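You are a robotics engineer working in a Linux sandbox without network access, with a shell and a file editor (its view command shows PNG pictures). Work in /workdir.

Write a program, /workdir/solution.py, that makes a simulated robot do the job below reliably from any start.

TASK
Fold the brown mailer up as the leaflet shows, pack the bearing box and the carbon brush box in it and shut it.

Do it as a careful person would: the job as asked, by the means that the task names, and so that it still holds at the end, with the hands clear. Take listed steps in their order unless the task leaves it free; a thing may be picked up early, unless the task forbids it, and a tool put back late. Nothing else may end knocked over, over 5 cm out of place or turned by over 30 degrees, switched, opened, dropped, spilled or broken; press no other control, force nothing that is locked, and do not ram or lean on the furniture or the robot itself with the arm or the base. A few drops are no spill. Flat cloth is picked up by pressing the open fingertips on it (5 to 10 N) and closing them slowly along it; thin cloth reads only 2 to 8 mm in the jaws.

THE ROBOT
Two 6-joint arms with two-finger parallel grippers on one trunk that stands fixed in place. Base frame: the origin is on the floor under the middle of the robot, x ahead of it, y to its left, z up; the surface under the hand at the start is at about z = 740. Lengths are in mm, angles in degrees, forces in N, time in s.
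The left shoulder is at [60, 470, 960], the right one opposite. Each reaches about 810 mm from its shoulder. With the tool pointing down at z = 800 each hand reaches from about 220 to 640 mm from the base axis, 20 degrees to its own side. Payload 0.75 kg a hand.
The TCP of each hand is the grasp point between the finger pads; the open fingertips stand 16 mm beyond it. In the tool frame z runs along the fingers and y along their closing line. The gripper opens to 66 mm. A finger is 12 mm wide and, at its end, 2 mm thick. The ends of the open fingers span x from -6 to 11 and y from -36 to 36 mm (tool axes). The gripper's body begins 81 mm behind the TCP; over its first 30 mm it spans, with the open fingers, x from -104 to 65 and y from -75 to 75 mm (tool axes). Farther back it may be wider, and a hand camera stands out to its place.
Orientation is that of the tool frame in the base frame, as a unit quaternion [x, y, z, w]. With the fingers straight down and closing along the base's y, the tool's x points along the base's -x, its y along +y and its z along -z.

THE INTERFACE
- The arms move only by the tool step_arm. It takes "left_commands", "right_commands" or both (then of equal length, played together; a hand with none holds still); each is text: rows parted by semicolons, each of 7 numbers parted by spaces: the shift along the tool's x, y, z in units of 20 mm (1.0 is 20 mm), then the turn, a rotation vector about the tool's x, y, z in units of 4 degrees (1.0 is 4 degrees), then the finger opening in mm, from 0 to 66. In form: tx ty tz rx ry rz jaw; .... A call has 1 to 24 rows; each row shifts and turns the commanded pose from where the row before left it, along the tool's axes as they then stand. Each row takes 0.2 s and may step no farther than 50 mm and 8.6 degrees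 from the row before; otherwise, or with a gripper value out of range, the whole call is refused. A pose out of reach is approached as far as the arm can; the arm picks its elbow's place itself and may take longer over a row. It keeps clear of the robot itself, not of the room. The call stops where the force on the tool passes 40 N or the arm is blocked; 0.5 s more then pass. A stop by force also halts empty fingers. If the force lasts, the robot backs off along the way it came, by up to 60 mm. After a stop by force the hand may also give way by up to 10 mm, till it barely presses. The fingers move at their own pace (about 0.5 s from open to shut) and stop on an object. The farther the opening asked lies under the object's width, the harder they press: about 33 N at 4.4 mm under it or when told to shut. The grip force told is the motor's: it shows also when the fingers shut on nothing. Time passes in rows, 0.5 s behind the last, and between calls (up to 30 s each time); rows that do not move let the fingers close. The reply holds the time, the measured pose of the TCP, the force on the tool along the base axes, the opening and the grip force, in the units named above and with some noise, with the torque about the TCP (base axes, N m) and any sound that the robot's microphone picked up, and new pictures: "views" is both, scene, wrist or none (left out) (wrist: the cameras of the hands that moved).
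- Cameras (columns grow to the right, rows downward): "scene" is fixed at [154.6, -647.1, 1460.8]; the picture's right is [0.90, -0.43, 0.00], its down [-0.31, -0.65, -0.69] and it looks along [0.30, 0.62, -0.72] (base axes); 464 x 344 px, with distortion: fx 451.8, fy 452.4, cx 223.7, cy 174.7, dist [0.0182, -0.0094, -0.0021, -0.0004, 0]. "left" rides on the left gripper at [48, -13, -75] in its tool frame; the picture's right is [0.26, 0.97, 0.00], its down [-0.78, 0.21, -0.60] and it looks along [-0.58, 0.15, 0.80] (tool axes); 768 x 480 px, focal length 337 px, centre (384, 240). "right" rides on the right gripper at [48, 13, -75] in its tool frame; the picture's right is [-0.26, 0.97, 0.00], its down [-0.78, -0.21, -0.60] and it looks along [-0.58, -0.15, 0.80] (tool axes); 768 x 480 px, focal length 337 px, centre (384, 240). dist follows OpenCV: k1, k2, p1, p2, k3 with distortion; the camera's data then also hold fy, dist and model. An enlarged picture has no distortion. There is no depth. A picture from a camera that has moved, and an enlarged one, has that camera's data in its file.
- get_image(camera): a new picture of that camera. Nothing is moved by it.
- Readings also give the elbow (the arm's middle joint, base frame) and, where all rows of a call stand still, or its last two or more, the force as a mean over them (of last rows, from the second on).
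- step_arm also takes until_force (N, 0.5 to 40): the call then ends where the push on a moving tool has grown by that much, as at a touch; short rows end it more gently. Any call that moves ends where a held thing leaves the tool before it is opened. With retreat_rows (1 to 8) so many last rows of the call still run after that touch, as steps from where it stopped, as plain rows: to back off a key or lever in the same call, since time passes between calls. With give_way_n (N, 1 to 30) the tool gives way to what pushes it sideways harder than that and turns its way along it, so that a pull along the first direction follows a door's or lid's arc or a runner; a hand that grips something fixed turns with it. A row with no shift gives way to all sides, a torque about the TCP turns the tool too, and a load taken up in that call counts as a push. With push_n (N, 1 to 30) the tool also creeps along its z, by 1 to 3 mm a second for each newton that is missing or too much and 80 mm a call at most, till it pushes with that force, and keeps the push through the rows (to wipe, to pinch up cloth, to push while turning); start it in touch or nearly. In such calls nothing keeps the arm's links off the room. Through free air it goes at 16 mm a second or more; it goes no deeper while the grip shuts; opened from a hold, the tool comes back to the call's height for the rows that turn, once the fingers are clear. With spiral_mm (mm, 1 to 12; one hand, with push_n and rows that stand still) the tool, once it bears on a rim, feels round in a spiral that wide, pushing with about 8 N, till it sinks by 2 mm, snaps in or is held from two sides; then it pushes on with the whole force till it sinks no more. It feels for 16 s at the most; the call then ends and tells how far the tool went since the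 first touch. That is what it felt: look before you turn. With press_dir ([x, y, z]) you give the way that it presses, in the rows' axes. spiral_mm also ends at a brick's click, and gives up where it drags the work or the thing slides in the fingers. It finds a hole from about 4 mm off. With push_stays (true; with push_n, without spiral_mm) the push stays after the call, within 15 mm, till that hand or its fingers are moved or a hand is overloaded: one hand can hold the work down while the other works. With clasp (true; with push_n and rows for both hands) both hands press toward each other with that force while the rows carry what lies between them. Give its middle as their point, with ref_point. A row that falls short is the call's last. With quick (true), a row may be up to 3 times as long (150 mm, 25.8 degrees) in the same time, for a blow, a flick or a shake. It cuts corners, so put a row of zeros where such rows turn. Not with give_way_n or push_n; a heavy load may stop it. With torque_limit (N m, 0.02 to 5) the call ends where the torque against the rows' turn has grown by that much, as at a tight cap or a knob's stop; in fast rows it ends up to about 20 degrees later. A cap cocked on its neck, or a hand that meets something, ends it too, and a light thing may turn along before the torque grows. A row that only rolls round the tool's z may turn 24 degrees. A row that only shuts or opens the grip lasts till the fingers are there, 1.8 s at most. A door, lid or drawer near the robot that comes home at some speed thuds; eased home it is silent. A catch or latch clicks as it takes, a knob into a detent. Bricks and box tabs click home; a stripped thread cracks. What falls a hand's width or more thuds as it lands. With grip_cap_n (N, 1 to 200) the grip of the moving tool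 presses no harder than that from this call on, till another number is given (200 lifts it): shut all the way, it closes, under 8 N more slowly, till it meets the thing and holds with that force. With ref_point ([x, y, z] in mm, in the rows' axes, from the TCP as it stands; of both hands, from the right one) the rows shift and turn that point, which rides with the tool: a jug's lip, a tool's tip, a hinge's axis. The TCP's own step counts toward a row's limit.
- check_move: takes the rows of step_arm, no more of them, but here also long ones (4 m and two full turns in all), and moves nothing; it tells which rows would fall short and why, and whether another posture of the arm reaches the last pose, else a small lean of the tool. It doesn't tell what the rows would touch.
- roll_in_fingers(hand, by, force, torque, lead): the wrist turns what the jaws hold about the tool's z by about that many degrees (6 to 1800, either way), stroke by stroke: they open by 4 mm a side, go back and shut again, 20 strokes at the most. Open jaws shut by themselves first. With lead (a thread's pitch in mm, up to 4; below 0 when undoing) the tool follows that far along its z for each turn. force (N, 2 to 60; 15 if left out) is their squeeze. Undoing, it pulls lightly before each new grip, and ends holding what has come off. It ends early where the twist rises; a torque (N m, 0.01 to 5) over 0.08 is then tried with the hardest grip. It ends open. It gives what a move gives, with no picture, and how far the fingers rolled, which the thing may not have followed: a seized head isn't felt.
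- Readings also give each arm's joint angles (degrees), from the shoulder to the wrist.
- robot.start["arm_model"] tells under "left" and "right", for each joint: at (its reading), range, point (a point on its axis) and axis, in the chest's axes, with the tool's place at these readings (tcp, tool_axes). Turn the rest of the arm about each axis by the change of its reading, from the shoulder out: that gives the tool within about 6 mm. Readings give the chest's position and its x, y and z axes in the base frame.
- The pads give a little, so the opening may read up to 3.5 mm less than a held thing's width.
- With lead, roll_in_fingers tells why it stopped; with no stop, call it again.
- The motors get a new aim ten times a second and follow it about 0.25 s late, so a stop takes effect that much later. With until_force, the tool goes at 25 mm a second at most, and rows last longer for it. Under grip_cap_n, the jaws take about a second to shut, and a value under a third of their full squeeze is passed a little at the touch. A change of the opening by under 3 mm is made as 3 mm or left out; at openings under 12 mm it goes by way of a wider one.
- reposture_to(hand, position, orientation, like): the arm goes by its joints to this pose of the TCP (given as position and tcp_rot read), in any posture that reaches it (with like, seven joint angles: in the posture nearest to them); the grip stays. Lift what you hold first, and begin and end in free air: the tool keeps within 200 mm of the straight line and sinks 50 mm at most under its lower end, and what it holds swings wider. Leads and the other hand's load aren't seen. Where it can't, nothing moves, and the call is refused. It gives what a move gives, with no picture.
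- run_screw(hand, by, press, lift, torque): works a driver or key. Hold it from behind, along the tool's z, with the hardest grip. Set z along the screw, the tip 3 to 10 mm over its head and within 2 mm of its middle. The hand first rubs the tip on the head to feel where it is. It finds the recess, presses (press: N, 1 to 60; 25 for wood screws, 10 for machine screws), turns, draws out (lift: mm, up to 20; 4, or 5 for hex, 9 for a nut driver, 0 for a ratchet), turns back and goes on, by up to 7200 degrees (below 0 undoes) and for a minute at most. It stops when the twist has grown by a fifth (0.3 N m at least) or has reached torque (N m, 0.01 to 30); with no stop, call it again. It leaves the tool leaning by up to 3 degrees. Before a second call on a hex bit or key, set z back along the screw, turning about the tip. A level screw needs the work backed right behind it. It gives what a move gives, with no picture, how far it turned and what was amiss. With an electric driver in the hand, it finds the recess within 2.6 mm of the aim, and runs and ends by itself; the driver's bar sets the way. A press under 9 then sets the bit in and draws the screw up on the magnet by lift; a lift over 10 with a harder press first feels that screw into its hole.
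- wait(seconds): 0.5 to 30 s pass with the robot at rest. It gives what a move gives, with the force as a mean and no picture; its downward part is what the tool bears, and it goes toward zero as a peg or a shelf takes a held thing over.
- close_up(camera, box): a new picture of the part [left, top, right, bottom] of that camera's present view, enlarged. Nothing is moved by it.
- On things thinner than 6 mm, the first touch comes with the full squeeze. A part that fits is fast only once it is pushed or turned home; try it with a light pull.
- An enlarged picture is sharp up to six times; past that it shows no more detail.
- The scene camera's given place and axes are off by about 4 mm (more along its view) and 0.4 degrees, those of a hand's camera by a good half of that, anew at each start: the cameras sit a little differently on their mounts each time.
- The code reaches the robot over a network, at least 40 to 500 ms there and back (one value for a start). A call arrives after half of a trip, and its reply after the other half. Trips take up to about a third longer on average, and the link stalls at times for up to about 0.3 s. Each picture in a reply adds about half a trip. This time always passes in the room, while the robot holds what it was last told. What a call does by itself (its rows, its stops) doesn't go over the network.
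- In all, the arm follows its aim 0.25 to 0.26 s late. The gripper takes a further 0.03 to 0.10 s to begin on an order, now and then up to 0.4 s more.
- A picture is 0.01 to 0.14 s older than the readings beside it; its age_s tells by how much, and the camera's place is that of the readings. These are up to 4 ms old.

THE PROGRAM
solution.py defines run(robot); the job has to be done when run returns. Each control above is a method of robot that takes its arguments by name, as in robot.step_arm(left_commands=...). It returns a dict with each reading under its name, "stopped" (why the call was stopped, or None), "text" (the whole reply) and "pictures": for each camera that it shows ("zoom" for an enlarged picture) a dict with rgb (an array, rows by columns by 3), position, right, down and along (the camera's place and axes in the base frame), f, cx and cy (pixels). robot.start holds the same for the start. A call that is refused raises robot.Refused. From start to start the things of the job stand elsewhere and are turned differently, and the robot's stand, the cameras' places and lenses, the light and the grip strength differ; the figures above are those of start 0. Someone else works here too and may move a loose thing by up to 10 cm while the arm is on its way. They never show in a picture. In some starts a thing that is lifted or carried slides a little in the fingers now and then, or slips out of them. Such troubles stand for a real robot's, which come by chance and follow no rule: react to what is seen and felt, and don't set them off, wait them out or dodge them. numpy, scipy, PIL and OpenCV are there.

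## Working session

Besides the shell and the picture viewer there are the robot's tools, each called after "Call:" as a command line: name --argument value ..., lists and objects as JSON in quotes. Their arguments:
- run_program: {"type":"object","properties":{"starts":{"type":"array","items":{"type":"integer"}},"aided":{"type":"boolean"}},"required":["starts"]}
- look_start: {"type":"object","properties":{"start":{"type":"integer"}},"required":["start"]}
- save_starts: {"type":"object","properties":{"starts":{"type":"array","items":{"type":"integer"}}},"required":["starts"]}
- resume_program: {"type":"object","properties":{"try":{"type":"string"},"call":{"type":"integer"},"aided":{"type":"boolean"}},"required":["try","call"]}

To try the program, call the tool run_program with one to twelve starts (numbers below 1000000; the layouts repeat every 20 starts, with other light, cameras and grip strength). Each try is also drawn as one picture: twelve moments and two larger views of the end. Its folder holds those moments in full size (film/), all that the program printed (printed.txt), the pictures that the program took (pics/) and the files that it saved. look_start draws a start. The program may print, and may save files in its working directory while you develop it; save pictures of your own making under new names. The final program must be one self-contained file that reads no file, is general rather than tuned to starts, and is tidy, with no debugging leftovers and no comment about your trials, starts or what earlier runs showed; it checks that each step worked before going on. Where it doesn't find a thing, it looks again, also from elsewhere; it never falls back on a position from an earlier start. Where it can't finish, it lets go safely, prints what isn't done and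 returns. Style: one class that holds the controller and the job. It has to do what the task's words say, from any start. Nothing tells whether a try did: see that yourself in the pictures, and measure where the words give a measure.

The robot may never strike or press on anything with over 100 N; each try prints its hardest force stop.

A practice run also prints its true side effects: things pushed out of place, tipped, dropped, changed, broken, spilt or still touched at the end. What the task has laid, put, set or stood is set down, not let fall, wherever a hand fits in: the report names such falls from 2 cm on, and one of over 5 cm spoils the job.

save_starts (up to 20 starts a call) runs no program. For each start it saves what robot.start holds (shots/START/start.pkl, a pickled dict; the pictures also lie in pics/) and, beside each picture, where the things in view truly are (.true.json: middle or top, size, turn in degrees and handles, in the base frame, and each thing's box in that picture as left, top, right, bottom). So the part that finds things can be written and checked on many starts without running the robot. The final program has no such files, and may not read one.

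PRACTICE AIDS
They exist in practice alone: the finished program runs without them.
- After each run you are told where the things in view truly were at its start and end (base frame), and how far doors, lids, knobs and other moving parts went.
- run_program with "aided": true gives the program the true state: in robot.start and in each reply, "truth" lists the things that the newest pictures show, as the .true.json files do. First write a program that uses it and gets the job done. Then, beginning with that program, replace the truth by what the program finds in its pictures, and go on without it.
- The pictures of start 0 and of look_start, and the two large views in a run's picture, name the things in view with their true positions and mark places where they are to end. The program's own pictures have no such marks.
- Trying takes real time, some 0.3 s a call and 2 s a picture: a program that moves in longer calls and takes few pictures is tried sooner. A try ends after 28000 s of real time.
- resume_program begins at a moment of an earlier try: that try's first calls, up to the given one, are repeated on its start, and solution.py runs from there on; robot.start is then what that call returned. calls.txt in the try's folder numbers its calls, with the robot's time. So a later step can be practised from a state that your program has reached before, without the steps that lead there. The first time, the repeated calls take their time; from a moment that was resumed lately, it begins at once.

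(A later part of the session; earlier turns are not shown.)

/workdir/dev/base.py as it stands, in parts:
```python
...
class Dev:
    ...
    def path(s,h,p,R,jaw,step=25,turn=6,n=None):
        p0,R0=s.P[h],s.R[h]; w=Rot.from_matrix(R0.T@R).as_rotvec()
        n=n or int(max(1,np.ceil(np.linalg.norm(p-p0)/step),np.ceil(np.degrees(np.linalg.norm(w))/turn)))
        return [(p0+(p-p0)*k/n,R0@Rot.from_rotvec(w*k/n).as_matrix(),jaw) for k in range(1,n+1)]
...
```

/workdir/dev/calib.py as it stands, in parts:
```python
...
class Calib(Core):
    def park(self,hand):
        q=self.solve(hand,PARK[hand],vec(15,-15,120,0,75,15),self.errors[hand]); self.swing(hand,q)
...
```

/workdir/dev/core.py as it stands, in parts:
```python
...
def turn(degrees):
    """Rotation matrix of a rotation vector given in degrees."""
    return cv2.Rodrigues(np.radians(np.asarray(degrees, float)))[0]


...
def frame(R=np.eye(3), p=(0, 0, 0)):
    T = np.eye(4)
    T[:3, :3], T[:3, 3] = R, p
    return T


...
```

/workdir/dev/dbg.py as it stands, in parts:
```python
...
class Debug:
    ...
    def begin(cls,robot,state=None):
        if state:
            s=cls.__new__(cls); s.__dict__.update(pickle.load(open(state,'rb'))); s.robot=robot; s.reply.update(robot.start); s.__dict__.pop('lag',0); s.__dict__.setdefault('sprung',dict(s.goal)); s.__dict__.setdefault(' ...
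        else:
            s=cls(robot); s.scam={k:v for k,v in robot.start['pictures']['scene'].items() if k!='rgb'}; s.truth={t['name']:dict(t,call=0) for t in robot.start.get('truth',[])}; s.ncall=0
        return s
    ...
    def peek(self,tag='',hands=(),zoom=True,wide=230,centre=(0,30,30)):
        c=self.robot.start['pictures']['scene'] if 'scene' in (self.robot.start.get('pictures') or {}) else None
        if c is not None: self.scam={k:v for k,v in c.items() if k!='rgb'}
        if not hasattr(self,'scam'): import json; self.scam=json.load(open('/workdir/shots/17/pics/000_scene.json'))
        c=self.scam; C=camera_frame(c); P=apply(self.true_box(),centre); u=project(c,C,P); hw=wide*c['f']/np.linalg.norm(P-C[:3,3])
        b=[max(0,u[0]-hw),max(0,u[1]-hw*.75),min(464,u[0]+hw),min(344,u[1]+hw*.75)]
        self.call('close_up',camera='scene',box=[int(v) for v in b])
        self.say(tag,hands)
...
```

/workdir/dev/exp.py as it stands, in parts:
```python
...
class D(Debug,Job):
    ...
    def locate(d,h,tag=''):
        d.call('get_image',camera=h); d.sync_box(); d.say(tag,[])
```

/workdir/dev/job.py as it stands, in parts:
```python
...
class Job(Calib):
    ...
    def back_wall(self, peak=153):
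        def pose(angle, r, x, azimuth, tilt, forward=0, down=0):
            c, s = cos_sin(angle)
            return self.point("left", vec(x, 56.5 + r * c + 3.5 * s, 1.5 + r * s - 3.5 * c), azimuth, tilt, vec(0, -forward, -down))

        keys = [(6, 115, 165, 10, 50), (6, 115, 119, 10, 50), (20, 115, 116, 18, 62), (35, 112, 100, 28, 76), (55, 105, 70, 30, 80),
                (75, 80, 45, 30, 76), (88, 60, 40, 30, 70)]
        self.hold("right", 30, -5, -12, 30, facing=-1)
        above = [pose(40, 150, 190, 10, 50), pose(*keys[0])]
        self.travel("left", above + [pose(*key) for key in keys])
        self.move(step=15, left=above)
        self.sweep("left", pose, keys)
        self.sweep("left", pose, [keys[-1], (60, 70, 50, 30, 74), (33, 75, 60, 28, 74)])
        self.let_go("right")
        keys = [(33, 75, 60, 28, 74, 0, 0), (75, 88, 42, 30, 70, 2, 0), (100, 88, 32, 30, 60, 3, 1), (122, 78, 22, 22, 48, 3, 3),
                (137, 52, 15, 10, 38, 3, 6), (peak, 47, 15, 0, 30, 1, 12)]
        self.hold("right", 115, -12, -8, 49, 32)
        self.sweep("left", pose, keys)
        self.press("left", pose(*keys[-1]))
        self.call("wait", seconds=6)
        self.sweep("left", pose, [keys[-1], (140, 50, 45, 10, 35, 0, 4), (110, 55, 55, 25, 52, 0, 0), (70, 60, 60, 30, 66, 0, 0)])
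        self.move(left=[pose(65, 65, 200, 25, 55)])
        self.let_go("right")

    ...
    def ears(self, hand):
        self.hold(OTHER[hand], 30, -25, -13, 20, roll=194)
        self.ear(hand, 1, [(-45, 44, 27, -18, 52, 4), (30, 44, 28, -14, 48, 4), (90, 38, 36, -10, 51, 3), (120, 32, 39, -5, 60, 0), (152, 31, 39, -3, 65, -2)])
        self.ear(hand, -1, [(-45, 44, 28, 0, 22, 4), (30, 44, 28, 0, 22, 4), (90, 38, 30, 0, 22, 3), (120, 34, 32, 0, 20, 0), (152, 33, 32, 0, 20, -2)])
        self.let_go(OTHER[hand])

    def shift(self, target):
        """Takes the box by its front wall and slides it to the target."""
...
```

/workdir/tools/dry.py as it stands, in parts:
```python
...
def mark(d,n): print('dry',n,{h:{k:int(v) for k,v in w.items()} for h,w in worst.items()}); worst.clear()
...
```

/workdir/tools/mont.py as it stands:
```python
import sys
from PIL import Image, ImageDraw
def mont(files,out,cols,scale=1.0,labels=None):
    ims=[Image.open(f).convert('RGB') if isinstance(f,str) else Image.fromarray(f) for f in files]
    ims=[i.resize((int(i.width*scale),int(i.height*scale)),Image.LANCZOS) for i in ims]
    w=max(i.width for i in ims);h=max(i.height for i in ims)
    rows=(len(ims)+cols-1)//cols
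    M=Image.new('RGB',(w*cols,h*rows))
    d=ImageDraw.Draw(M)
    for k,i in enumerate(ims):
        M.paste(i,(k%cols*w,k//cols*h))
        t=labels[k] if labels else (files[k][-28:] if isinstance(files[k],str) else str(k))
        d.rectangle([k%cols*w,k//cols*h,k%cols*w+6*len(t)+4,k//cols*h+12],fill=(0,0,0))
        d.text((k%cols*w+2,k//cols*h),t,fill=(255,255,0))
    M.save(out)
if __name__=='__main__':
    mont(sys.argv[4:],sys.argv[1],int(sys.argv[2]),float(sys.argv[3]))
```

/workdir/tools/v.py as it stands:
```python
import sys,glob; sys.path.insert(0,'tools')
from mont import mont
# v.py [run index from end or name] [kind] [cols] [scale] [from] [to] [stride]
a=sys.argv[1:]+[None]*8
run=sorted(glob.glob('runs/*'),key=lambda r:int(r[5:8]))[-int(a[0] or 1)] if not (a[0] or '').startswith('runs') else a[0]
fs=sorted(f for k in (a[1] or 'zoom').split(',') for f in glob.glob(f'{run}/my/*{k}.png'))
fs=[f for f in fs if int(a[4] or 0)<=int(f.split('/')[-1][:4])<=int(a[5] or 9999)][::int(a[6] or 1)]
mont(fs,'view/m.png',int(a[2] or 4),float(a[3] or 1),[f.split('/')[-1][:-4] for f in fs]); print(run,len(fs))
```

```bash
cd /workdir && sed -n 26,75p dev/job.py && cat dev/dbg.py dev/exp.py dev/model.py dev/calib.py dev/flat.py
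```

```text
    return heading(azimuth + 180, tilt)


class Job(Calib):
    def at(self, hand, tip, z, x, jaw=0.0, finger=None, force=NO_FORCE, order=None):
        """Waypoint with a fingertip at tip: all in the mailer's frame as for the right hand, mirrored for the left.

        finger is the side on which the meant finger lies, order what the jaws are told if that is not jaw."""
        mirror = vec(SIDE[hand], 1, 1)
        R = aim(mirror * z, x=mirror * x)
        point = TIP + (0 if finger is None else EY * np.sign(R[:, 1] @ (mirror * finger)) * jaw / 2)
        self.__dict__.setdefault('_tip', {})[hand] = point
        return self.box @ frame(R, mirror * tip - R @ point), jaw if order is None else order, self.box[:3, :3] @ (mirror * force)

    def posture(self, hand, waypoints):
        """Joint readings at the first waypoint from which the arm can pass through them all, with the least twisted wrist."""
        T, s = waypoints[0][0], SIDE[hand]
        _, shoulder, elbow, _, wrist, _ = self.model[hand]["points"]
        upper, fore, line = np.linalg.norm(elbow - shoulder), np.linalg.norm(wrist - elbow), apply(T, WRIST) - shoulder
        length = min(np.linalg.norm(line), upper + fore - 1)
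        level = unit(np.cross(EZ, line))
        forearm = turn(level * np.degrees(np.arccos((length ** 2 + fore ** 2 - upper ** 2) / (2 * length * fore)))) @ unit(line)
        hinge = unit(np.cross(forearm, T[:3, 2]))
        roll, pitch, spin = s * angle_from(level, hinge, forearm), angle_from(forearm, T[:3, 2], hinge), s * angle_from(hinge, T[:3, 1], T[:3, 2])
        for flip in (0, 180) if abs(roll) < 100 else (180, 0):
            q = vec(45, 30, 100, wrap(roll + flip), -pitch if flip else pitch, wrap(spin + flip))
            q = first = self.solve(hand, T, q, self.errors[hand])
            for waypoint in waypoints[1:]:
                q = q if q is None else self.solve(hand, waypoint[0], q, self.errors[hand])
            if q is not None:
                return first
        raise Failed(f"the {hand} hand can't reach its work")

    def travel(self, hand, waypoints):
        self.swing(hand, self.posture(hand, waypoints))

    def bear(self, hand, waypoint, weight, along=NO_FORCE, step=2.5, **options):
        """Goes to the waypoint pressing down, and corrects the push by what the last move felt."""
        T, jaw, _ = waypoint
        push = -self.force[hand][2]
        push = np.clip(push + 0.6 * (weight - self.reply[hand + "_force"][2]), weight - 7, weight + 11) if push else 0.8 * weight
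        self.move(step=step, **{hand: [(T, jaw, along - push * EZ)]}, **options)

    def strain(self, hand, waypoints):
        """By how many mm the waypoints overstretch the arm or bring the gripper too near the robot's stand."""
        worst = -np.inf
        for T, _, _ in waypoints:
            wrist, body = apply(T, WRIST), apply(T, GRIPPER)
            reach = np.linalg.norm((wrist - self.model[hand]["points"][0])[:2])
            worst = max(worst, reach - 540, 16 - np.maximum(body[:, 0] - STAND[0], body[:, 2] - STAND[1]).min())
import sys, pickle, os, glob, time
sys.path[:0]=['/workdir/dev','/workdir/tools']
import numpy as np
np.set_printoptions(suppress=True,precision=1,linewidth=200)
from core import *
SHORT={'front wall':'F','back wall':'B','lid':'L','tuck flap':'T'}
for s in('left','right'):
    for n,k in(('front ear','fe'),('back ear','be'),('outer wall','o'),('wall top','t'),('inner wall','i'),('lid wing','w')): SHORT[s+' '+n]=s[0]+k
def fmt(v,n=1): return '('+','.join(f'{x:.{n}f}' for x in v)+')'
class Debug:
    """logs every call with the controller's state, so that a resumed try can load it"""
    def call(self,name,**a):
        r=super().call(name,**a)
        self.ncall=getattr(self,'ncall',0)+1
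        if r.get('sound') or r.get('sounds') or r.get('heard'): print(self.ncall,'SOUND',r.get('sound') or r.get('sounds') or r.get('heard'))
        elif any(w in r.get('text','') for w in('click','thud','crack')): print(self.ncall,'TEXT',[l for l in r['text'].split('\n') if any(w in l for w in('click','thud','crack'))])
        for t in r.get('truth') or []: self.truth[t['name']]=dict(t,call=self.ncall)
        self.fresh=[t['name'] for t in r.get('truth') or []] if r.get('pictures') else getattr(self,'fresh',[])
        with open('log.pkl','ab') as f: pickle.dump(dict(n=self.ncall,name=name,args=a,reply={k:v for k,v in r.items() if k!='pictures'},goal={h:self.goal[h].copy() for h in HANDS},command={h:self.command[h].copy() for h in HANDS},way={h:self.way[h].copy() for h in HANDS}),f)
        for k,p in (r.get('pictures') or {}).items():
            os.makedirs('my',exist_ok=True)
            cv2.imwrite(f'my/{self.ncall:04d}_{k}.png',np.ascontiguousarray(np.asarray(p['rgb'])[:,:,::-1]))
            pickle.dump(({x:y for x,y in p.items() if x!='rgb'},self.state()),open(f'my/{self.ncall:04d}_{k}.pkl','wb'))
        return r
    def state(self): 
        d={k:v for k,v in self.__dict__.items() if k!='robot' and not callable(v)}; d['reply']={k:v for k,v in self.reply.items() if k!='pictures'}; return d
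    def mark(self,name):
        pickle.dump(self.state(),open(f'state_{name}.pkl','wb')); print(f'MARK {name} call {self.ncall}')
    @classmethod
    def begin(cls,robot,state=None):
        if state:
            s=cls.__new__(cls); s.__dict__.update(pickle.load(open(state,'rb'))); s.robot=robot; s.reply.update(robot.start); s.__dict__.pop('lag',0); s.__dict__.setdefault('sprung',dict(s.goal)); s.__dict__.setdefault('force',{h:NO_FORCE for h in HANDS}); s.__dict__.setdefault('bias',{h:np.zeros(6) for h in HANDS})
        else:
            s=cls(robot); s.scam={k:v for k,v in robot.start['pictures']['scene'].items() if k!='rgb'}; s.truth={t['name']:dict(t,call=0) for t in robot.start.get('truth',[])}; s.ncall=0
        return s
    def true_box(self):
        t=self.truth['brown mailer']; return frame(turn([0,0,t['yaw']]),[t['centre'][0],t['centre'][1],740])
    def angles_text(self):
        t=self.truth['brown mailer']
        shown=self.__dict__.setdefault('shown',{}); new=[n for n in sorted(self.fresh) if n[13:] in SHORT and abs(self.truth[n]['now']-shown.get(n,0))>1.5]
        shown.update({n:self.truth[n]['now'] for n in new})
        return ' '.join(f"{SHORT[n[13:]]}{self.truth[n]['now']:.0f}" for n in new)+f" box{[int(v) for v in t['centre']]}{t['yaw']:.0f}"+(f" tilt{t['tilt']}" if t.get('tilt') else '')
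    def peek(self,tag='',hands=(),zoom=True,wide=230,centre=(0,30,30)):
        c=self.robot.start['pictures']['scene'] if 'scene' in (self.robot.start.get('pictures') or {}) else None
        if c is not None: self.scam={k:v for k,v in c.items() if k!='rgb'}
        if not hasattr(self,'scam'): import json; self.scam=json.load(open('/workdir/shots/17/pics/000_scene.json'))
        c=self.scam; C=camera_frame(c); P=apply(self.true_box(),centre); u=project(c,C,P); hw=wide*c['f']/np.linalg.norm(P-C[:3,3])
        b=[max(0,u[0]-hw),max(0,u[1]-hw*.75),min(464,u[0]+hw),min(344,u[1]+hw*.75)]
        self.call('close_up',camera='scene',box=[int(v) for v in b])
        self.say(tag,hands)
    def say(self,tag,hands):
        s=''
        for h in hands:
            B=inverse(self.box); s+=f" {h[0]}:{fmt(apply(B@self.tool(h),self.tip(h)),0)} F{fmt(B[:3,:3]@self.reply[h+'_force'],0)} w{self.reply[h+'_grip_width']:.0f}/{self.reply[h+'_finger_force']:.0f}"
        print(self.ncall,tag,self.angles_text(),s)
    def near(self,h,tag='',wide=70,hands=None):
        c=dict(f=337,cx=384,cy=240); u=project(c,self.mount[h],self.tip(h)*[1,wide<100,1])
        self.call('close_up',camera=h,box=[int(v) for v in (max(0,u[0]-wide),max(0,u[1]-wide*.625),min(768,u[0]+wide),min(480,u[1]+wide*.625))]); self.say(tag,hands or [h])
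    def tip(self,h): return self.__dict__.setdefault('_tip',{}).get(h,vec(5,0,16))
    def at(self,h,p,R,finger=0,jaw=0,F=None):
        t=vec(5,finger*(jaw/2+.7),16); self.__dict__.setdefault('_tip',{})[h]=t
        T=self.box@frame(R,np.array(p,float)-R@t)
        return (T,jaw,NO_FORCE if F is None else self.box[:3,:3]@np.array(F,float))
    def sync_box(self,first=False):
        if first: self.W=self.box@inverse(self.true_box())
        else: self.box=self.W@self.true_box()
from dbg import *; from job import *
L,R='left','right'
class D(Debug,Job):
    at=Job.at
    def ang(d,n):
        for k,v in SHORT.items():
            if v==n: return d.truth['brown mailer '+k]['now']
    def locate(d,h,tag=''):
        d.call('get_image',camera=h); d.sync_box(); d.say(tag,[])
from core import *

BOARD = 3.0
# The right half of the blank, in mm from the middle of its floor: for each panel the one it hangs on, a point of its
# crease, the way it lies from there, and its outline.
HALF_BLANK = {
    "floor": (None, (0, 0), (0, 0), [(93.2, -56.5), (93.2, 56.5)]),
    "front": ("floor", (0, -56.5), (0, -1), [(0, -100.5), (5.4, -102), (9.3, -106), (10.8, -111.4), (90, -111.4), (90, -56.5)]),
    "back": ("floor", (0, 56.5), (0, 1), [(90, 56.5), (90, 111.7)]),
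    "lid": ("back", (0, 111.7), (0, 1), [(82, 111.7), (82, 221.1)]),
    "tuck": ("lid", (0, 221.1), (0, 1), [(77.3, 221.1), (77.3, 247.5), (75.6, 256), (70.8, 263), (63.7, 267.8), (55.3, 269.5)]),
    "wing": ("lid", (82, 0), (1, 0), [(82, 114.3), (89, 115.3), (96, 118.5), (104, 125.5), (113, 137.5), (127.3, 160.5),
                                      (127.3, 198), (82, 214.5)]),
    "front ear": ("front", (90, 0), (1, 0), [(90, -109), (116.5, -107.5), (142, -93.5), (142, -63.5), (138, -59.6), (90, -59.6)]),
    "back ear": ("back", (90, 0), (1, 0), [(90, 59.6), (138, 59.6), (142, 63.5), (142, 93.5), (116.5, 107.5), (90, 109)]),
    "outer": ("floor", (93.2, 0), (1, 0), [(93.2, -57.7), (148.3, -57.7), (148.3, 57.7), (93.2, 57.7)]),
    "top": ("outer", (148.3, 0), (1, 0), [(148.3, -54), (155.1, -53.6), (155.1, 53.6), (148.3, 54)]),
    "inner": ("top", (155.1, 0), (1, 0), [(155.1, -53.6), (207.4, -50.7), (207.4, 50.7), (155.1, 53.6)]),
}


def unfold_blank():
    """All panels by name, each after the one it hangs on: (parent, point of the crease, its axis, outline)."""
    panels = {}
    for name, (parent, point, way, outline) in HALF_BLANK.items():
        right = np.array([(x, y, BOARD / 2) for x, y in outline])
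        left = (right * (-1, 1, 1))[::-1]
        if not way[0]:
            panels[name] = parent, vec(*point, BOARD / 2), np.cross((*way, 0), EZ), np.r_[right, left[:-1] if right[0, 0] == 0 else left]
            continue
        for hand, corners in zip(HANDS, (left, right)):
            s = SIDE[hand]
            panels[f"{hand} {name}"] = (parent if parent in panels else f"{hand} {parent}",
                                        vec(s * point[0], 0, BOARD / 2), -s * EY, corners)
    return panels


PANELS = unfold_blank()


def fold_blank(angles):
    """For each panel, the frame that takes it from the flat blank to where these angles of the creases put it."""
    frames = {}
    for name, (parent, point, axis, _) in PANELS.items():
        frames[name] = frames[parent] @ about(axis, point, angles.get(name, 0.0)) if parent else np.eye(4)
    return frames
from core import *
import flat
PARK={'left':frame(DOWN,[300,400,980]),'right':frame(DOWN,[300,-400,980])}
# azimuth of lean (from the hand's own side, inward = 90), tilt, roll, where it looks (x,y toward own side), height
VIEWS=[(0,0,0,40,60,260),(200,25,-70,20,90,190),(100,45,-20,0,100,170),(60,30,-130,60,60,190),(270,15,-100,40,-20,200),(0,25,60,0,0,170),(130,35,70,60,0,170),(180,30,0,80,40,200)]
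class Calib(Core):
    def park(self,hand):
        q=self.solve(hand,PARK[hand],vec(15,-15,120,0,75,15),self.errors[hand]); self.swing(hand,q)
    def calibrate(self):
        for h in HANDS: self.park(h)
        self.sights=[]; P,N,_=flat.outline()
        for h in HANDS:
            s=SIDE[h]
            for az,tilt,roll,dx,dy,hgt in VIEWS:
                R=aim(heading(s*az,tilt),x=turn([0,0,-s*roll])@-EX); look=R@vec(-.45,0,.89)
                cam=self.box[:3,3]+vec(dx,-s*dy,0)-look*hgt/-look[2]
                T=frame(R,cam-R@self.mount[h][:3,3]); T[2,3]=max(T[2,3],815)
                q=self.solve(h,T,vec(50,25,100,0,60,50+roll),self.errors[h])
                if q is None or abs(q[4])<10: print('skip',h,az,tilt,roll,q); continue
                self.swing(h,q); self.call('wait',seconds=.5)
                pic=self.call('get_image',camera=h)['pictures'][h]; pic=dict(pic,rgb=np.asarray(pic['rgb'])); q=self.joints(h)
                C=inverse(self.box)@self.eye(h)
                R1,p1,info=flat.fit(pic,C[:3,:3],C[:3,3],P,N,wide=sum(v[0]==h for v in self.sights)<4)
                k=np.degrees(1/200); cov=info['cov']*np.outer(*[np.r_[k,k,k,1,1,1]]*2)*.5**2
                M=np.zeros((6,6)); M[:3,3:]=R1.T; M[3:,:3]=np.eye(3); cov=M@cov@M.T+np.diag([.25]*3+[.06]*3)**2
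                self.sights.append((h,q,frame(R1,p1),np.linalg.cholesky(np.linalg.inv(cov)).T))
                miss=offset_of(inverse(C)@frame(R1,p1))
                self.adjust(); print(h[0],q.round(0),info['n'],'%.2f'%info['rms'],miss)
            self.park(h)
    def adjust(self):
        box=self.box
        def res(x):
            e=dict(left=x[:20],right=x[20:40]); B=inverse(box@nudge(np.r_[x[40:42],0,0,0,x[42]]))
            return np.concatenate([W@offset_of(inverse(C)@B@self.eye(h,q,e[h])) for h,q,C,W in self.sights]+[x[:40]/np.tile(ARM_SPREAD,2),x[40:]/vec(30,30,5)])
        x=np.r_[self.errors['left'],self.errors['right'],0,0,0]
        for _ in range(2):
            r,J=jacobian(res,x); x-=np.linalg.lstsq(J,r,rcond=None)[0]
        self.errors=dict(left=x[:20],right=x[20:40]); self.box=box@nudge(np.r_[x[40:42],0,0,0,x[42]]); self.chi=res(x)
import numpy as np, cv2, json
from scipy.spatial.transform import Rotation as Rot
from scipy import ndimage as ndi
def load(f):
    c=json.load(open(f[:-4]+'.json')); c['rgb']=cv2.imread(f)[:,:,::-1].copy(); return c
def camRp(c):
    R=Rot.from_matrix(np.array([c['right'],c['down'],c['along']]).T).as_matrix(); return R,np.array(c['position'],float)
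def proj(c,R,p,P):
    d=(P-p)@R; z=np.maximum(d[...,2],1e-3); x=d[...,0]/z;y=d[...,1]/z
    if c.get('dist') is not None and len(c['dist']):
        k1,k2,p1,p2,k3=c['dist']; r2=np.minimum(x*x+y*y,2); s=1+k1*r2+k2*r2*r2+k3*r2**3
        x,y=x*s+2*p1*x*y+p2*(r2+2*x*x), y*s+p1*(r2+2*y*y)+2*p2*x*y
    return np.stack([c['cx']+c['f']*x,c['cy']+c.get('fy',c['f'])*y],-1)
HALF=[(0,-100.5),(5.4,-102),(9.3,-106),(10.8,-111.4),(90,-111.4),(90,-109),(116.5,-107.5),(142,-93.5),(142,-63.5),(138,-59.6),None,(148.3,-57.7),(148.3,-54),(155.1,-53.6),(207.4,-50.7),(207.4,-42),None,(207.4,-18),(207.4,18),None,(207.4,42),(207.4,50.7),(155.1,53.6),(148.3,54),(148.3,57.7),None,(138,59.6),(142,63.5),(142,93.5),(116.5,107.5),(90,109),None,(89,115.3),(96,118.5),(104,125.5),(113,137.5),(127.3,160.5),(127.3,198),(82,214.5),(82,221.1),(77.3,221.1),(77.3,247.5),(75.6,256),(70.8,263),(63.7,267.8),(55.3,269.5),(0,269.5),None,
 (84.1,17.9),(84.1,41.8),(89,41.8),(89,17.9),(84.1,17.9),None,(84.1,-41.8),(84.1,-17.9),(89,-17.9),(89,-41.8),(84.1,-41.8)]
def outline(step=4):
    P=[];N=[];S=[]
    for k,(a,b) in enumerate(zip(HALF,HALF[1:])):
        if a is None or b is None: continue
        a=np.array(a);b=np.array(b);L=np.linalg.norm(b-a);n=max(1,int(L/step));t=(b-a)/L
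        for i in range(n):
            p=a+(b-a)*(i+.5)/n
            for s in(1,-1): P.append([s*p[0],p[1],3]);N.append([s*t[1],-t[0],0]);S.append(k)
    return np.array(P),np.array(N),np.array(S)
def samp(I,uv): return ndi.map_coordinates(I,[uv[...,1],uv[...,0]],order=1,mode='nearest')
def fit(c,R,p,P,N,wide=40,dbg=None):
    im=c['rgb'].astype(np.float32); F=im[...,0]-im[...,2]; V=cv2.GaussianBlur(im.max(2),(0,0),1)
    H,W=F.shape
    dark=(V<0.38*np.percentile(V,90)).astype(np.uint8); dark=cv2.morphologyEx(dark,cv2.MORPH_OPEN,np.ones((7,7))); dark=cv2.dilate(dark,np.ones((9,9)))
    def geo(R,p):
        uv=proj(c,R,p,P); t=proj(c,R,p,P+np.cross([0,0,1],N))-uv; n=np.stack([t[:,1],-t[:,0]],1); n/=np.linalg.norm(n,axis=1)[:,None]+1e-9
        n*=np.sign(((proj(c,R,p,P+N)-uv)*n).sum(1))[:,None]
        return uv,n
    def okf(uv): 
        o=(uv[...,0]>4)&(uv[...,0]<W-5)&(uv[...,1]>4)&(uv[...,1]<H-5)
        return o&(dark[np.clip(uv[...,1].astype(int),0,H-1),np.clip(uv[...,0].astype(int),0,W-1)]==0)
    if wide:
        Fb=cv2.GaussianBlur(F,(0,0),4); gx=cv2.Sobel(Fb,-1,1,0);gy=cv2.Sobel(Fb,-1,0,1); best=(-1e9,)
        for rz in(-4,-2,0,2,4):
            for rx in np.arange(-7,7.1,1):
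                for ry in np.arange(-7,7.1,1):
                    R1=R@Rot.from_rotvec(np.radians([rx,ry,rz])).as_matrix()
                    if rx==-7 and ry==-7: uv,n=geo(R1,p)
                    uv=proj(c,R1,p,P); o=okf(uv); u=uv[o].astype(int)
                    s=-(gx[u[:,1],u[:,0]]*n[o,0]+gy[u[:,1],u[:,0]]*n[o,1]).sum()
                    if s>best[0]: best=(s,R1)
        R=best[1]
    Fs=cv2.GaussianBlur(F,(0,0),.7)
    for rg in(14,10,7,5,3,3,2):
        uv,n=geo(R,p); s=np.arange(-rg-1,rg+1.01,.5)
        pr=samp(Fs,uv[:,None]+s[None,:,None]*n[:,None]); g=pr[:,:-2]-pr[:,2:]
        k=np.clip(g.argmax(1),1,g.shape[1]-2); i=np.arange(len(k)); a,b,cc=g[i,k-1],g[i,k],g[i,k+1]
        off=s[1:-1][k]+.5*np.clip(.5*(a-cc)/np.minimum(a-2*b+cc,-1e-6),-1,1)
        m=uv+off[:,None]*n; o=okf(uv)&okf(m)&(b>6)&(((P-p)@R[:,2])>20)
        for it in range(3):
            def res(x): return ((proj(c,R@Rot.from_rotvec(x[:3]/200).as_matrix(),p+x[3:],P[o])-m[o])*n[o]).sum(1)
            r=res(np.zeros(6)); Jm=np.stack([(res(e*.01)-r)/.01 for e in np.eye(6)],1)
            w=1/(1+(r/(rg/4))**2); A=Jm.T@(Jm*w[:,None])+1e-2*np.eye(6); x=-np.linalg.solve(A,Jm.T@(w*r))
            R=R@Rot.from_rotvec(x[:3]/200).as_matrix(); p=p+x[3:]
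    if dbg is not None:
        I=c['rgb'].copy()
        for q,oo in zip(proj(c,R,p,P),o):
            if abs(q).max()<2000: cv2.circle(I,(int(round(q[0])),int(round(q[1]))),1,(0,0,255) if oo else (255,0,0),-1)
        dbg.append(I)
    return R,p,dict(n=int(o.sum()),vis=int(okf(uv).sum()),rms=float(np.sqrt((w*r*r).sum()/w.sum())),cov=np.linalg.inv(A),o=o,r=r,m=m,nn=n)
```

Call:
resume_program --try "043_start17" --call 208 --aided true

```text
start 17: the program ran to its end; ended at 605 s after 150 calls; force stops 0; side effects: none; picture: runs/054_start17/film.png
truly, at the start (base frame, mm): brown mailer middle [345.0, 23.0, 741.0], turned -87.0 degrees; bearing box middle [443.0, 352.0, 749.0], turned 171.0 degrees; brown mailer inside top [349.0, 24.0, 743.0], turned -87.0 degrees; carbon brush box middle [431.0, -275.0, 748.0], turned 22.0 degrees; brown mailer right outer wall middle [352.0, -97.0, 741.0], turned to -0.0 degrees (shut 90.0, open 0.0); brown mailer right wall top middle [354.0, -128.0, 741.0], turned to 0.0 degrees (shut 90.0, open 0.0); brown mailer right inner wall middle [356.0, -159.0, 741.0], turned to 0.0 degrees (shut 90.0, open 0.0); brown mailer right front ear middle [269.0, -96.0, 741.0], turned to -0.0 degrees (shut 90.0, open 0.0); brown mailer right back ear middle [434.0, -86.0, 741.0], turned to 0.0 degrees (shut 90.0, open 0.0); brown mailer front wall middle [262.0, 19.0, 741.0], turned to 0.0 degrees (shut 90.0, open 0.0); brown mailer back wall middle [429.0, 28.0, 741.0], turned to -0.0 degrees (shut 90.0, open 0.0); brown mailer left inner wall middle [335.0, 205.0, 741.0], turned to 0.0 degrees (shut 90.0, open 0.0); brown mailer right lid wing middle [518.0, -69.0, 741.0], turned to 0.0 degrees (shut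 90.0, open 0.0); brown mailer left wall top middle [337.0, 175.0, 741.0], turned to 0.0 degrees (shut 90.0, open 0.0); brown mailer left back ear middle [421.0, 143.0, 741.0], turned to 0.0 degrees (shut 90.0, open 0.0); brown mailer left outer wall middle [338.0, 144.0, 741.0], turned to -0.0 degrees (shut 90.0, open 0.0)
truly, at the end (base frame, mm): brown mailer middle [365.0, 8.0, 741.0], turned -85.0 degrees; bearing box middle [443.0, 352.0, 749.0], turned 171.0 degrees; brown mailer inside top [369.0, 8.0, 743.0], turned -85.0 degrees; carbon brush box middle [431.0, -275.0, 748.0], turned 22.0 degrees; black plug middle [310.0, -368.0, 770.0], turned -90.0 degrees; green plug middle [348.0, -368.0, 770.0], turned -90.0 degrees; brown plug middle [386.0, -368.0, 770.0], turned -90.0 degrees; blue plug middle [424.0, -368.0, 770.0], turned -90.0 degrees; folded work shorts middle [412.0, 587.0, 764.0], turned -89.0 degrees; brown mailer left inner wall middle [349.0, 187.0, 753.0], turned to 23.4 degrees (shut 90.0, open 0.0); folded work shorts middle [403.0, 582.0, 748.0], turned -91.0 degrees; brown mailer right inner wall middle [380.0, -172.0, 753.0], turned to 23.4 degrees (shut 90.0, open 0.0); brown mailer left wall top middle [351.0, 159.0, 742.0], turned to 0.5 degrees (shut 90.0, open 0.0); brown mailer left lid wing middle [465.0, 119.0, 839.0], turned to 1.3 degrees (shut 90.0, open 0.0); brown mailer right wall top middle [378.0, -144.0, 742.0], turned to 0.9 degrees (shut 90.0, open 0.0); brown mailer left outer wall middle [354.0, 128.0, 742.0], turned to 0.4 degrees (shut 90.0, open 0.0)
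truly, parts that move: brown mailer right outer wall turns from 90 (shut) to 0 (open) degrees: -0 at the start, -0.1 to 4 on the way, 0.2 at the end; brown mailer right wall top turns from 90 (shut) to 0 (open) degrees: 0 at the start, 0 to 1.2 on the way, 0.9 at the end; brown mailer right inner wall turns from 90 (shut) to 0 (open) degrees: 0 at the start, 0 to 24 on the way, 23.4 at the end; brown mailer right front ear turns from 90 (shut) to 0 (open) degrees: -0 at the start, -45 to 155.5 on the way, 91 at the end; brown mailer right back ear turns from 90 (shut) to 0 (open) degrees: 0 at the start, -6.6 to 145.5 on the way, 85.6 at the end; brown mailer front wall turns from 90 (shut) to 0 (open) degrees: 0 at the start, 0 to 151 on the way, 90 at the end; brown mailer back wall turns from 90 (shut) to 0 (open) degrees: -0 at the start, -0 to 139 on the way, 60.8 at the end; brown mailer left inner wall turns from 90 (shut) to 0 (open) degrees: 0 at the start, 0 to 23.5 on the way, 23.4 at the end
223 150 B24 F145 lfe-23 li24 rfe-23 ri24 box[396, 12, 741]-75  r:(60,-18,29) F(3,-12,13) w21/4
225 -14 F147 lfe-28 rfe-28 box[396, 12, 741]-75  r:(60,-18,28) F(-5,-3,13) w20/0
227 -17  box[396, 12, 741]-75  r:(60,-18,27) F(-5,-1,15) w20/0
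229 -18 lfe-30 rfe-30 box[396, 12, 741]-75  r:(60,-18,27) F(-5,-2,14) w20/0
237 front F90 lfe-22 rfe-22 box[396, 12, 741]-75 
MARK front call 239
267 153 B138 lbe-3 rbe-3 box[384, 6, 741]-71  l:(-19,22,24) F(-5,3,9) w0/16
275 back lbe-1 rbe-1 box[384, 6, 742]-71 
MARK back call 277
288 shift B77 box[367, 7, 741]-85 
MARK shift call 289
298 30 B92 lbe29 box[366, 6, 741]-85  l:(-130,39,29) F(0,3,-3) w25/0
302 152 B57 lbe148 box[366, 5, 741]-85  l:(-63,42,39) F(-3,-3,2) w15/0
305 0 B56 lbe144 box[366, 5, 741]-85  l:(-62,18,41) F(1,2,-3) w64/0
310 30 B60 F92 lbe87 lfe36 box[366, 5, 741]-85  l:(-129,-37,28) F(-3,-3,2) w26/0
314 152 lfe156 box[366, 4, 741]-86  l:(-63,-40,30) F(-4,-3,1) w17/1
317 0 lfe92 box[366, 4, 741]-86  l:(-61,-17,32) F(-5,-5,2) w64/0
321 ears F90 box[366, 4, 741]-86 
MARK earsleft call 323
333 30 B92 rbe28 box[364, 6, 741]-86  r:(130,38,30) F(-1,4,-2) w26/0
337 152 B57 rbe146 box[364, 6, 741]-86  r:(65,40,39) F(3,-4,2) w16/0
340 0 B55 rbe143 box[364, 6, 741]-86  r:(63,17,40) F(-1,3,-2) w64/0
345 30 B60 F92 rbe86 rfe36 box[364, 7, 741]-86  r:(130,-38,29) F(3,-4,2) w26/0
349 152 rfe155 box[364, 8, 741]-85  r:(64,-41,32) F(4,-2,2) w17/1
352 0 rfe91 box[364, 8, 741]-85  r:(63,-17,32) F(4,-5,1) w64/0
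356 ears F90 box[365, 8, 741]-85 
MARK earsright call 358
```

```bash
cd /workdir && python tools/v.py 1 zoom 4 0.5 290 360 1; ls runs/054_start17/my | grep png | tr '\n' ' '
```

```text
runs/054_start17 12
0223_zoom.png 0225_zoom.png 0227_zoom.png 0229_zoom.png 0237_right.png 0267_zoom.png 0275_left.png 0288_right.png 0298_zoom.png 0302_zoom.png 0305_zoom.png 0310_zoom.png 0314_zoom.png 0317_zoom.png 0321_left.png 0333_zoom.png 0337_zoom.png 0340_zoom.png 0345_zoom.png 0349_zoom.png 0352_zoom.png 0356_right.png 
```

View /workdir/view/m.png

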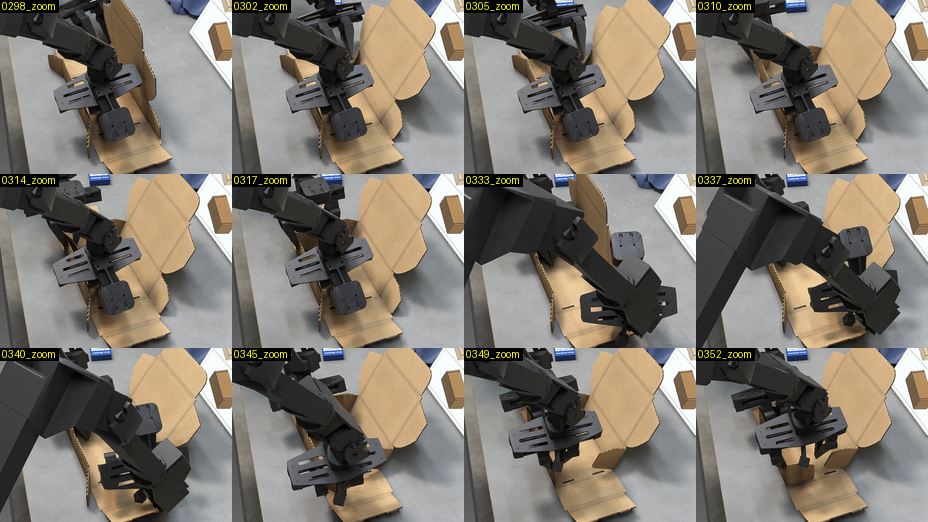

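```bash
cd /workdir && cat tools/dry.py && python - <<'E'
import re
s=open('dev/job.py').read()
s=s.replace("""keys = [(33, 75, 60, 28, 74, 0, 0), (75, 88, 42, 30, 70, 2, 0), (100, 88, 32, 30, 60, 3, 1), (122, 78, 22, 22, 48, 3, 3),
                (137, 52, 15, 10, 38, 3, 6), (peak, 47, 15, 0, 30, 1, 12)]""","""keys = [(33, 75, -20, 32, 74, 0, 0), (75, 88, -30, 33, 70, 2, 0), (100, 88, -35, 30, 60, 3, 1), (122, 78, -35, 22, 48, 3, 3),
                (137, 52, -35, 10, 38, 3, 6), (peak, 47, -35, 0, 30, 1, 12)]""")
s=s.replace("[keys[-1], (140, 50, 45, 10, 35, 0, 4), (110, 55, 55, 25, 52, 0, 0)","[keys[-1], (140, 50, 0, 10, 35, 0, 4), (110, 55, 45, 25, 52, 0, 0)")
s=s.replace("(30, 44, 28, -14, 48, 4), (90, 38, 36, -10, 51, 3), (120, 32, 39, -5, 60, 0)","(30, 44, 28, -14, 48, 6), (90, 38, 36, -10, 51, 16), (105, 35, 38, -8, 55, 16), (120, 32, 39, -5, 60, 3)")
s=s.replace("(30, 44, 28, 0, 22, 4), (90, 38, 30, 0, 22, 3), (120, 34, 32, 0, 20, 0)","(30, 44, 28, 0, 22, 6), (90, 38, 30, 0, 22, 14), (105, 36, 31, 0, 21, 14), (120, 34, 32, 0, 20, 3)")
open('dev/job.py','w').write(s)
E
cat > solution.py <<'E'
import sys; sys.path.insert(0,'/workdir/dev')
from exp import *
def run(robot):
    d=D.begin(robot,'/workdir/runs/054_start17/state_front.pkl')
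    d.watch=lambda h,k: d.peek(str(k if np.isscalar(k) else k[0]),[h]) if np.isscalar(k) or k[0]>120 else 0
    d.back_wall(); d.locate(L,'back'); d.park(R); d.park(L); d.mark('back')
    goal=d.W@frame(turn([0,0,-86]),[368,5,740]); h=d.shift(goal); d.box=goal; d.locate(h,'shift'); d.park(h); d.mark('shift')
    d.watch=lambda h,k: d.peek(str(k if np.isscalar(k) else k[0]),[h]) if np.isscalar(k) or k[0]in(105,152) else 0
    for h in HANDS:
        d.ears(h); d.locate(h,'ears'); d.park(R); d.park(L); d.mark('ears'+h)
E
python tools/dry.py
```

```text
"""runs solution.py with a robot that does exactly as told: finds reach errors before a real try"""
import sys,os,runpy,io,contextlib; import time; sys.path[:0]=['/workdir/dev','/workdir/tools']; os.makedirs('/tmp/dry',exist_ok=True); os.chdir('/tmp/dry')
import exp; from exp import *
worst={}
def note(d,h,q):
    w=worst.setdefault(h,dict(q5=99,q6=0,q4=0,strain=-99)); w['q5']=min(w['q5'],abs(q[4])); w['q6']=max(w['q6'],abs(q[5])); w['q4']=max(w['q4'],abs(q[3]))
    w['strain']=max(w['strain'],d.strain(h,[(d.chain(h,q,d.errors[h])[0],0,0)]))
import geo
def arm(d,h):
    q=d.goal[h]; T=d.chain(h,q,d.errors[h])[0]; w=apply(T,WRIST); f=geo.elbow_dir(d,h,T); a=unit(np.cross(f,EZ)); b=np.cross(f,a)
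    return np.r_[geo.cloud(T,max(0,d.jaw[h])),[w-f*t+38*(a*np.cos(k)+b*np.sin(k)) for t in range(0,240,20) for k in np.arange(0,6.28,.52)]]
def play(d,tracks,views='none',**o):
    for h,rows in tracks.items():
        for q,jaw,f in rows: d.order(h,q,f); note(d,h,q)
        d.jaw[h]=jaw; worst[h]['apart']=min(worst[h].get('apart',999),geo.apart(arm(d,'left'),arm(d,'right'))); d.reply[h+'_force']=-f; d.reply[h+'_grip_width']=jaw+4; d.reply[h+'_finger_force']=8
def swing(d,h,q): d.order(h,q,NO_FORCE); note(d,h,q)
D.play=play; D.swing=swing; D.joints=lambda d,h:d.goal[h]
for n in('peek','locate','near','settle','call','say'): setattr(D,n,lambda *a,**k:None)
def mark(d,n): print('dry',n,{h:{k:int(v) for k,v in w.items()} for h,w in worst.items()}); worst.clear()
D.mark=mark
class Rb: start={}
runpy.run_path('/workdir/solution.py')['run'](Rb)Traceback (most recent call last):
  File "/workdir/tools/dry.py", line 22, in <module>
    runpy.run_path('/workdir/solution.py')['run'](Rb)
    ~~~~~~~~~~~~~~~~~~~~~~~~~~~~~~~~~~~~~~~~~~~~~^^^^
  File "/workdir/solution.py", line 6, in run
    d.back_wall(); d.locate(L,'back'); d.park(R); d.park(L); d.mark('back')
    ~~~~~~~~~~~^^
  File "/workdir/dev/job.py", line 246, in back_wall
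    self.sweep("left", pose, keys)
    ~~~~~~~~~~^^^^^^^^^^^^^^^^^^^^
  File "/workdir/dev/job.py", line 153, in sweep
    self.move(step=step, **{hand: [pose(*key) for key in between([a, b], parts)]})
    ~~~~~~~~~^^^^^^^^^^^^^^^^^^^^^^^^^^^^^^^^^^^^^^^^^^^^^^^^^^^^^^^^^^^^^^^^^^^^^
  File "/workdir/dev/core.py", line 310, in move
    tracks = {hand: self.track(hand, path, step) for hand, path in paths.items()}
                    ~~~~~~~~~~^^^^^^^^^^^^^^^^^^
  File "/workdir/dev/core.py", line 271, in track
    raise Failed(f"the {hand} hand can't reach {np.round(T[:3, 3])}")
core.Failed: the left hand can't reach [514.  32. 802.]
```

```bash
cd /workdir && python - <<'E'
s=open('dev/job.py').read()
s=s.replace("keys = [(33, 75, -20, 32, 74, 0, 0), (75, 88, -30, 33, 70, 2, 0), (100, 88, -35, 30, 60, 3, 1)","keys = [(33, 75, 60, 28, 74, 0, 0), (75, 88, 10, 26, 68, 2, 0), (100, 88, -25, 24, 58, 3, 1)")
s=s.replace("(122, 78, -35, 22, 48, 3, 3)","(122, 78, -35, 18, 48, 3, 3)")
open('dev/job.py','w').write(s)
E
python tools/dry.py; cat tools/geo.py
```

```text
dry back {'right': {'q5': 33, 'q6': 128, 'q4': 74, 'strain': -54, 'apart': 162}, 'left': {'q5': 30, 'q6': 137, 'q4': 81, 'strain': -22, 'apart': 32}}
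dry shift {'right': {'q5': 48, 'q6': 52, 'q4': 4, 'strain': -36, 'apart': 260}}
dry earsleft {'right': {'q5': 28, 'q6': 130, 'q4': 15, 'strain': -63, 'apart': 47}, 'left': {'q5': 19, 'q6': 68, 'q4': 83, 'strain': 5, 'apart': 39}}
dry earsright {'left': {'q5': 26, 'q6': 141, 'q4': 9, 'strain': -52, 'apart': 47}, 'right': {'q5': 24, 'q6': 144, 'q4': 101, 'strain': -14, 'apart': 38}}
import sys,pickle; sys.path[:0]=['/workdir/dev','/workdir/tools']
from job import *
np.set_printoptions(suppress=True,precision=1,linewidth=200)
def hexa(lo,hi,step):
    """surface points of a solid between two rectangles (x0,x1,y0,y1,z)"""
    lo,hi=np.array(lo,float),np.array(hi,float); P=[]
    n=max(1,int(abs(hi[4]-lo[4])/step))
    for k in range(n+1):
        x0,x1,y0,y1,z=lo+(hi-lo)*k/n
        xs=np.linspace(x0,x1,int((x1-x0)/step)+2); ys=np.linspace(y0,y1,int((y1-y0)/step)+2)
        P+=[(x,y,z) for i,x in enumerate(xs) for j,y in enumerate(ys) if k in(0,n) or i in(0,len(xs)-1) or j in(0,len(ys)-1)]
    return np.array(P)
SEC=[(-.5,10,0,1.7,16),(-4,12,.9,5.8,6),(-10,17,2.2,12,-10),(-18,23,4,21,-30),(-27,29,5,26,-50),(-27,29,5,30,-72)]
FT=hexa(SEC[0],SEC[1],1.5); FF=np.concatenate([hexa(a,b,2.5) for a,b in zip(SEC[1:],SEC[2:])])
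def box(x0,x1,y0,y1,z0,z1,step=5): return hexa((x0,x1,y0,y1,z0),(x0,x1,y0,y1,z1),step)
BODY=dict(rail=box(-30,30,-75,75,-72,-103),cam=box(38,65,-28,28,-68,-98),d405=np.r_[box(-118,-60,-21,21,-93,-140),box(-60,-30,-15,15,-90,-125)],wrist=box(-35,35,-38,38,-103,-215,8))
def parts(jaw):
    d=dict(BODY); o=vec(0,jaw/2,0)
    d['tip']=np.r_[FT+o,(FT+o)*[1,-1,1]]; d['fing']=np.r_[FF+o,(FF+o)*[1,-1,1]]
    return d
DF={}
for n,(_,_,_,c) in PANELS.items():
    I=np.ones((1400,1400),np.uint8); cv2.fillPoly(I,[np.round(c[:,:2]*2+700).astype(np.int32)],0); DF[n]=cv2.distanceTransform(I,cv2.DIST_L2,5)/2
def sh(n): return ''.join(w[0] for w in n.split()) if ' ' in n else n
def clear(T,jaw,angles,box=None):
    """T: tool in box frame"""
    F=fold_blank(angles); out={}
    for k,P in parts(jaw).items():
        W=apply(T,P); out[k,'table']=W[:,2].min()
        if box is not None: out[k,'stand']=np.hypot(np.maximum(apply(box,W)[:,0]-178,0),np.maximum(W[:,2]-93,0)).min()-15
        for n,G in F.items():
            q=apply(inverse(G),W); u=np.clip(np.round(q[:,:2]*2+700).astype(int),0,1399)
            out[k,sh(n)]=np.hypot(DF[n][u[:,1],u[:,0]],np.abs(q[:,2]-1.5)).min()-1.5
    return out
def between_hands(A,ja,B,jb):
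    from scipy.spatial import cKDTree
    a=apply(A,np.concatenate(list(parts(ja).values()))[::3]); b=apply(B,np.concatenate(list(parts(jb).values()))[::3]); return cKDTree(a).query(b)[0].min()
def text(c,lim=8): return ' '.join(f'{a}-{b}:{v:.0f}' for (a,b),v in sorted(c.items(),key=lambda e:e[1]) if v<lim and not(a in('tip','fing') and b in('table','floor') and v>1))
def offline(x0=415,y0=0,yaw=-90,state='/workdir/runs/031_start17/state_back.pkl'):
    import exp
    class Rb: start={}
    d=exp.D.begin(Rb,state); d.box=frame(turn([0,0,yaw]),[x0,y0,740]); d.errors={h:np.zeros(20) for h in HANDS}; return d
def report(d,hand,path,angles,other=None,lim=8,tags=None):
    try: q=d.posture(hand,path)
    except Failed as e: print(e); q=None
    B=inverse(d.box)
    for i,(T,jaw,_) in enumerate(path):
        a=angles[i] if isinstance(angles,list) else angles
        s=''
        if q is not None:
            q=d.solve(hand,T,q); w=apply(T,[0,0,-184]); s=f"q{q.round().astype(int)} R{np.hypot(w[0]-60,abs(w[1]+SIDE[hand]*470)):.0f}"
        if other is not None: s+=f" hands{between_hands(T,jaw,*other[:2]):.0f}"
        print(tags[i] if tags else i,s,text(clear(B@T,jaw,a,d.box),lim))
def draw(items,views=((0,90),(90,90),(-50,55)),size=420,scale=1.0,centre=(40,0,80)):
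    """items: list of (angles,[(T in box frame,jaw),...]) -> view/g.png ; one row per view"""
    rows=[]
    for az,t in views:
        R=aim(heading(az+180,t),y=-EZ); row=[]
        for angles,hands in items:
            I=np.full((size,size,3),255,np.uint8); pr=lambda P:((P-centre)@R)
            pts=[];cols=[]
            for n,G in fold_blank(angles).items():
                c=pr(apply(G,PANELS[n][3])); cv2.polylines(I,[np.round(c[:,:2]*scale+size/2).astype(np.int32)],True,(0,90,190),1,cv2.LINE_AA)
            for k,(T,jaw) in enumerate(hands):
                for n,P in parts(jaw).items():
                    u=np.round(pr(apply(T,P))[:,:2]*scale+size/2).astype(int); u=u[(u.min(1)>=0)&(u.max(1)<size)]; I[u[:,1],u[:,0]]=(0,0,0) if k==0 else (0,140,0)
            row.append(I)
        rows.append(np.hstack(row))
    cv2.imwrite('/workdir/view/g.png',np.vstack(rows))

# ---- fast scoring
CO=dict(rail=box(-30,30,-75,75,-72,-103,12),cam=box(38,65,-28,28,-68,-98,11),d405=np.r_[box(-118,-60,-21,21,-93,-140,12),box(-60,-30,-15,15,-90,-125,12)],wrist=box(-35,35,-38,38,-103,-215,16))
COB=np.concatenate(list(CO.values())); COF=np.concatenate([hexa(a,b,7) for a,b in zip(SEC[2:],SEC[3:])])
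def room(T,jaw,angles,skip=(),fingers=True):
    """least clearance of the body (and upper fingers) from the panels and the table; T in box frame"""
    P=COB
    if fingers: o=vec(0,jaw/2,0); P=np.r_[COB,COF+o,(COF+o)*[1,-1,1]]
    W=apply(T,P); best=W[:,2].min(); who='table'
    for n,G in fold_blank(angles).items():
        if n=='floor': continue
        q=apply(inverse(G),W[:len(COB)] if n in skip else W); u=np.clip(np.round(q[:,:2]*2+700).astype(int),0,1399)
        v=np.hypot(DF[n][u[:,1],u[:,0]],q[:,2]-1.5).min()-1.5
        if v<best: best,who=v,sh(n)
    return best,who
def comfort(d,hand,T):
    """margins in mm-like units: reach, stand, wrist singularity"""
    w=apply(T,[0,0,-184]); S=d.model[hand]['points'][0]; r=np.hypot(*(w-S)[:2]); body=apply(T,COB)
    stand=np.maximum(body[:,0]-178,body[:,2]-833).min()-16
    q=None
    for roll,spin in((0,0),(60,-120),(-60,120),(80,0),(-80,0),(0,130),(0,-130)):
        q=d.solve(hand,T,vec(45,25,100,roll,60,spin))
        if q is not None: break
    return dict(reach=(560-r)/2,stand=stand,sing=-50 if q is None else abs(q[4])-8)
def elbow_dir(d,hand,T):
    w=apply(T,[0,0,-184]); P=d.model[hand]['points']; S=P[1]; a=np.linalg.norm(P[2]-P[1]); b=np.linalg.norm(P[4]-P[2]); v=w-S; L=np.linalg.norm(v)
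    if L>a+b-1: return unit(v)
    u=v/L; up=unit(EZ-u*u[2]); x=(a*a-b*b+L*L)/(2*L); return unit(w-(S+u*x+up*np.sqrt(max(0,a*a-x*x))))
def quick(d,hand,T):
    w=apply(T,[0,0,-184]); S=d.model[hand]['points'][0]; r=np.hypot(*(w-S)[:2]); body=apply(T,COB)
    return dict(reach=(570-r)/2,stand=np.maximum(body[:,0]-178,body[:,2]-833).min()-16,sing=np.degrees(np.arccos(np.clip(elbow_dir(d,hand,T)@T[:3,2],-1,1)))-8)
def score(d,hand,make,angles,poses,skip=(),other=None):
    """make() -> waypoint for d.box ; returns (margin, what)"""
    best=(99,'')
    for k,(x,y,yaw) in enumerate(poses):
        d.box=frame(turn([0,0,yaw]),[x,y,740]); T,jaw,_=make()
        if k==0: best=min(best,room(inverse(d.box)@T,jaw,angles,skip))
        best=min(best,min((v,n) for n,v in quick(d,hand,T).items()))
    return best
def climb(f,x,spread,n=500,seed=0):
    """f(x)-> list of (margin,name); maximises a soft minimum"""
    rng=np.random.default_rng(seed); x=np.array(x,float); spread=np.array(spread,float)
    def val(x):
        s=f(x); v=np.array([a for a,_ in s]); return -3*np.log(np.exp(-v/3).sum()),s
    b,s=val(x)
    for i in range(n):
        y=x+spread*rng.normal(size=len(x))*(rng.random(len(x))<.5)*rng.choice([1,.4,.15]); v,t=val(y)
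        if v>b: x,b,s=y,v,t
    return x.round().astype(int).tolist(),[(round(v),n) for v,n in s]
POSES=[(380,-15,-74),(395,20,-82),(380,20,-74),(395,-15,-82)]
def cloud(T,jaw):
    o=vec(0,jaw/2,0); return apply(T,np.r_[COB,COF+o,(COF+o)*[1,-1,1]])
def apart(A,B):
    from scipy.spatial import cKDTree
    return cKDTree(A).query(B[::2])[0].min()
def wrist_angles(d,hand,T):
    f=elbow_dir(d,hand,T); n=unit(np.cross(EZ,f)); z=T[:3,2]; a=unit(np.cross(f,z)); s=SIDE[hand]
    sa=lambda u,v,ax:np.degrees(np.arctan2(np.cross(u,v)@ax,u@v))
    return vec(s*sa(n,a,f),np.degrees(np.arccos(f@z)),s*sa(a,T[:3,1],z))
def limits(d,hand,makes,poses=POSES):
    """joint-range margin of a whole path, best wrist branch, worst box pose"""
    worst=99
    for x,y,yaw in poses:
        d.box=frame(turn([0,0,yaw]),[x,y,740]); Q=np.array([wrist_angles(d,hand,m()[0]) for m in makes])
        Q[:,[0,2]]=np.unwrap(Q[:,[0,2]],period=360,axis=0); best=-99
        for flip in(0,180):
            m=min(max(172-np.abs(Q[:,j]+flip+k).max() for k in(-720,-360,0,360)) for j in(0,2)); m=min(m,(100 if flip else 122)-Q[:,1].max())
            best=max(best,m)
        worst=min(worst,best)
    return worst+8,'limit'
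```

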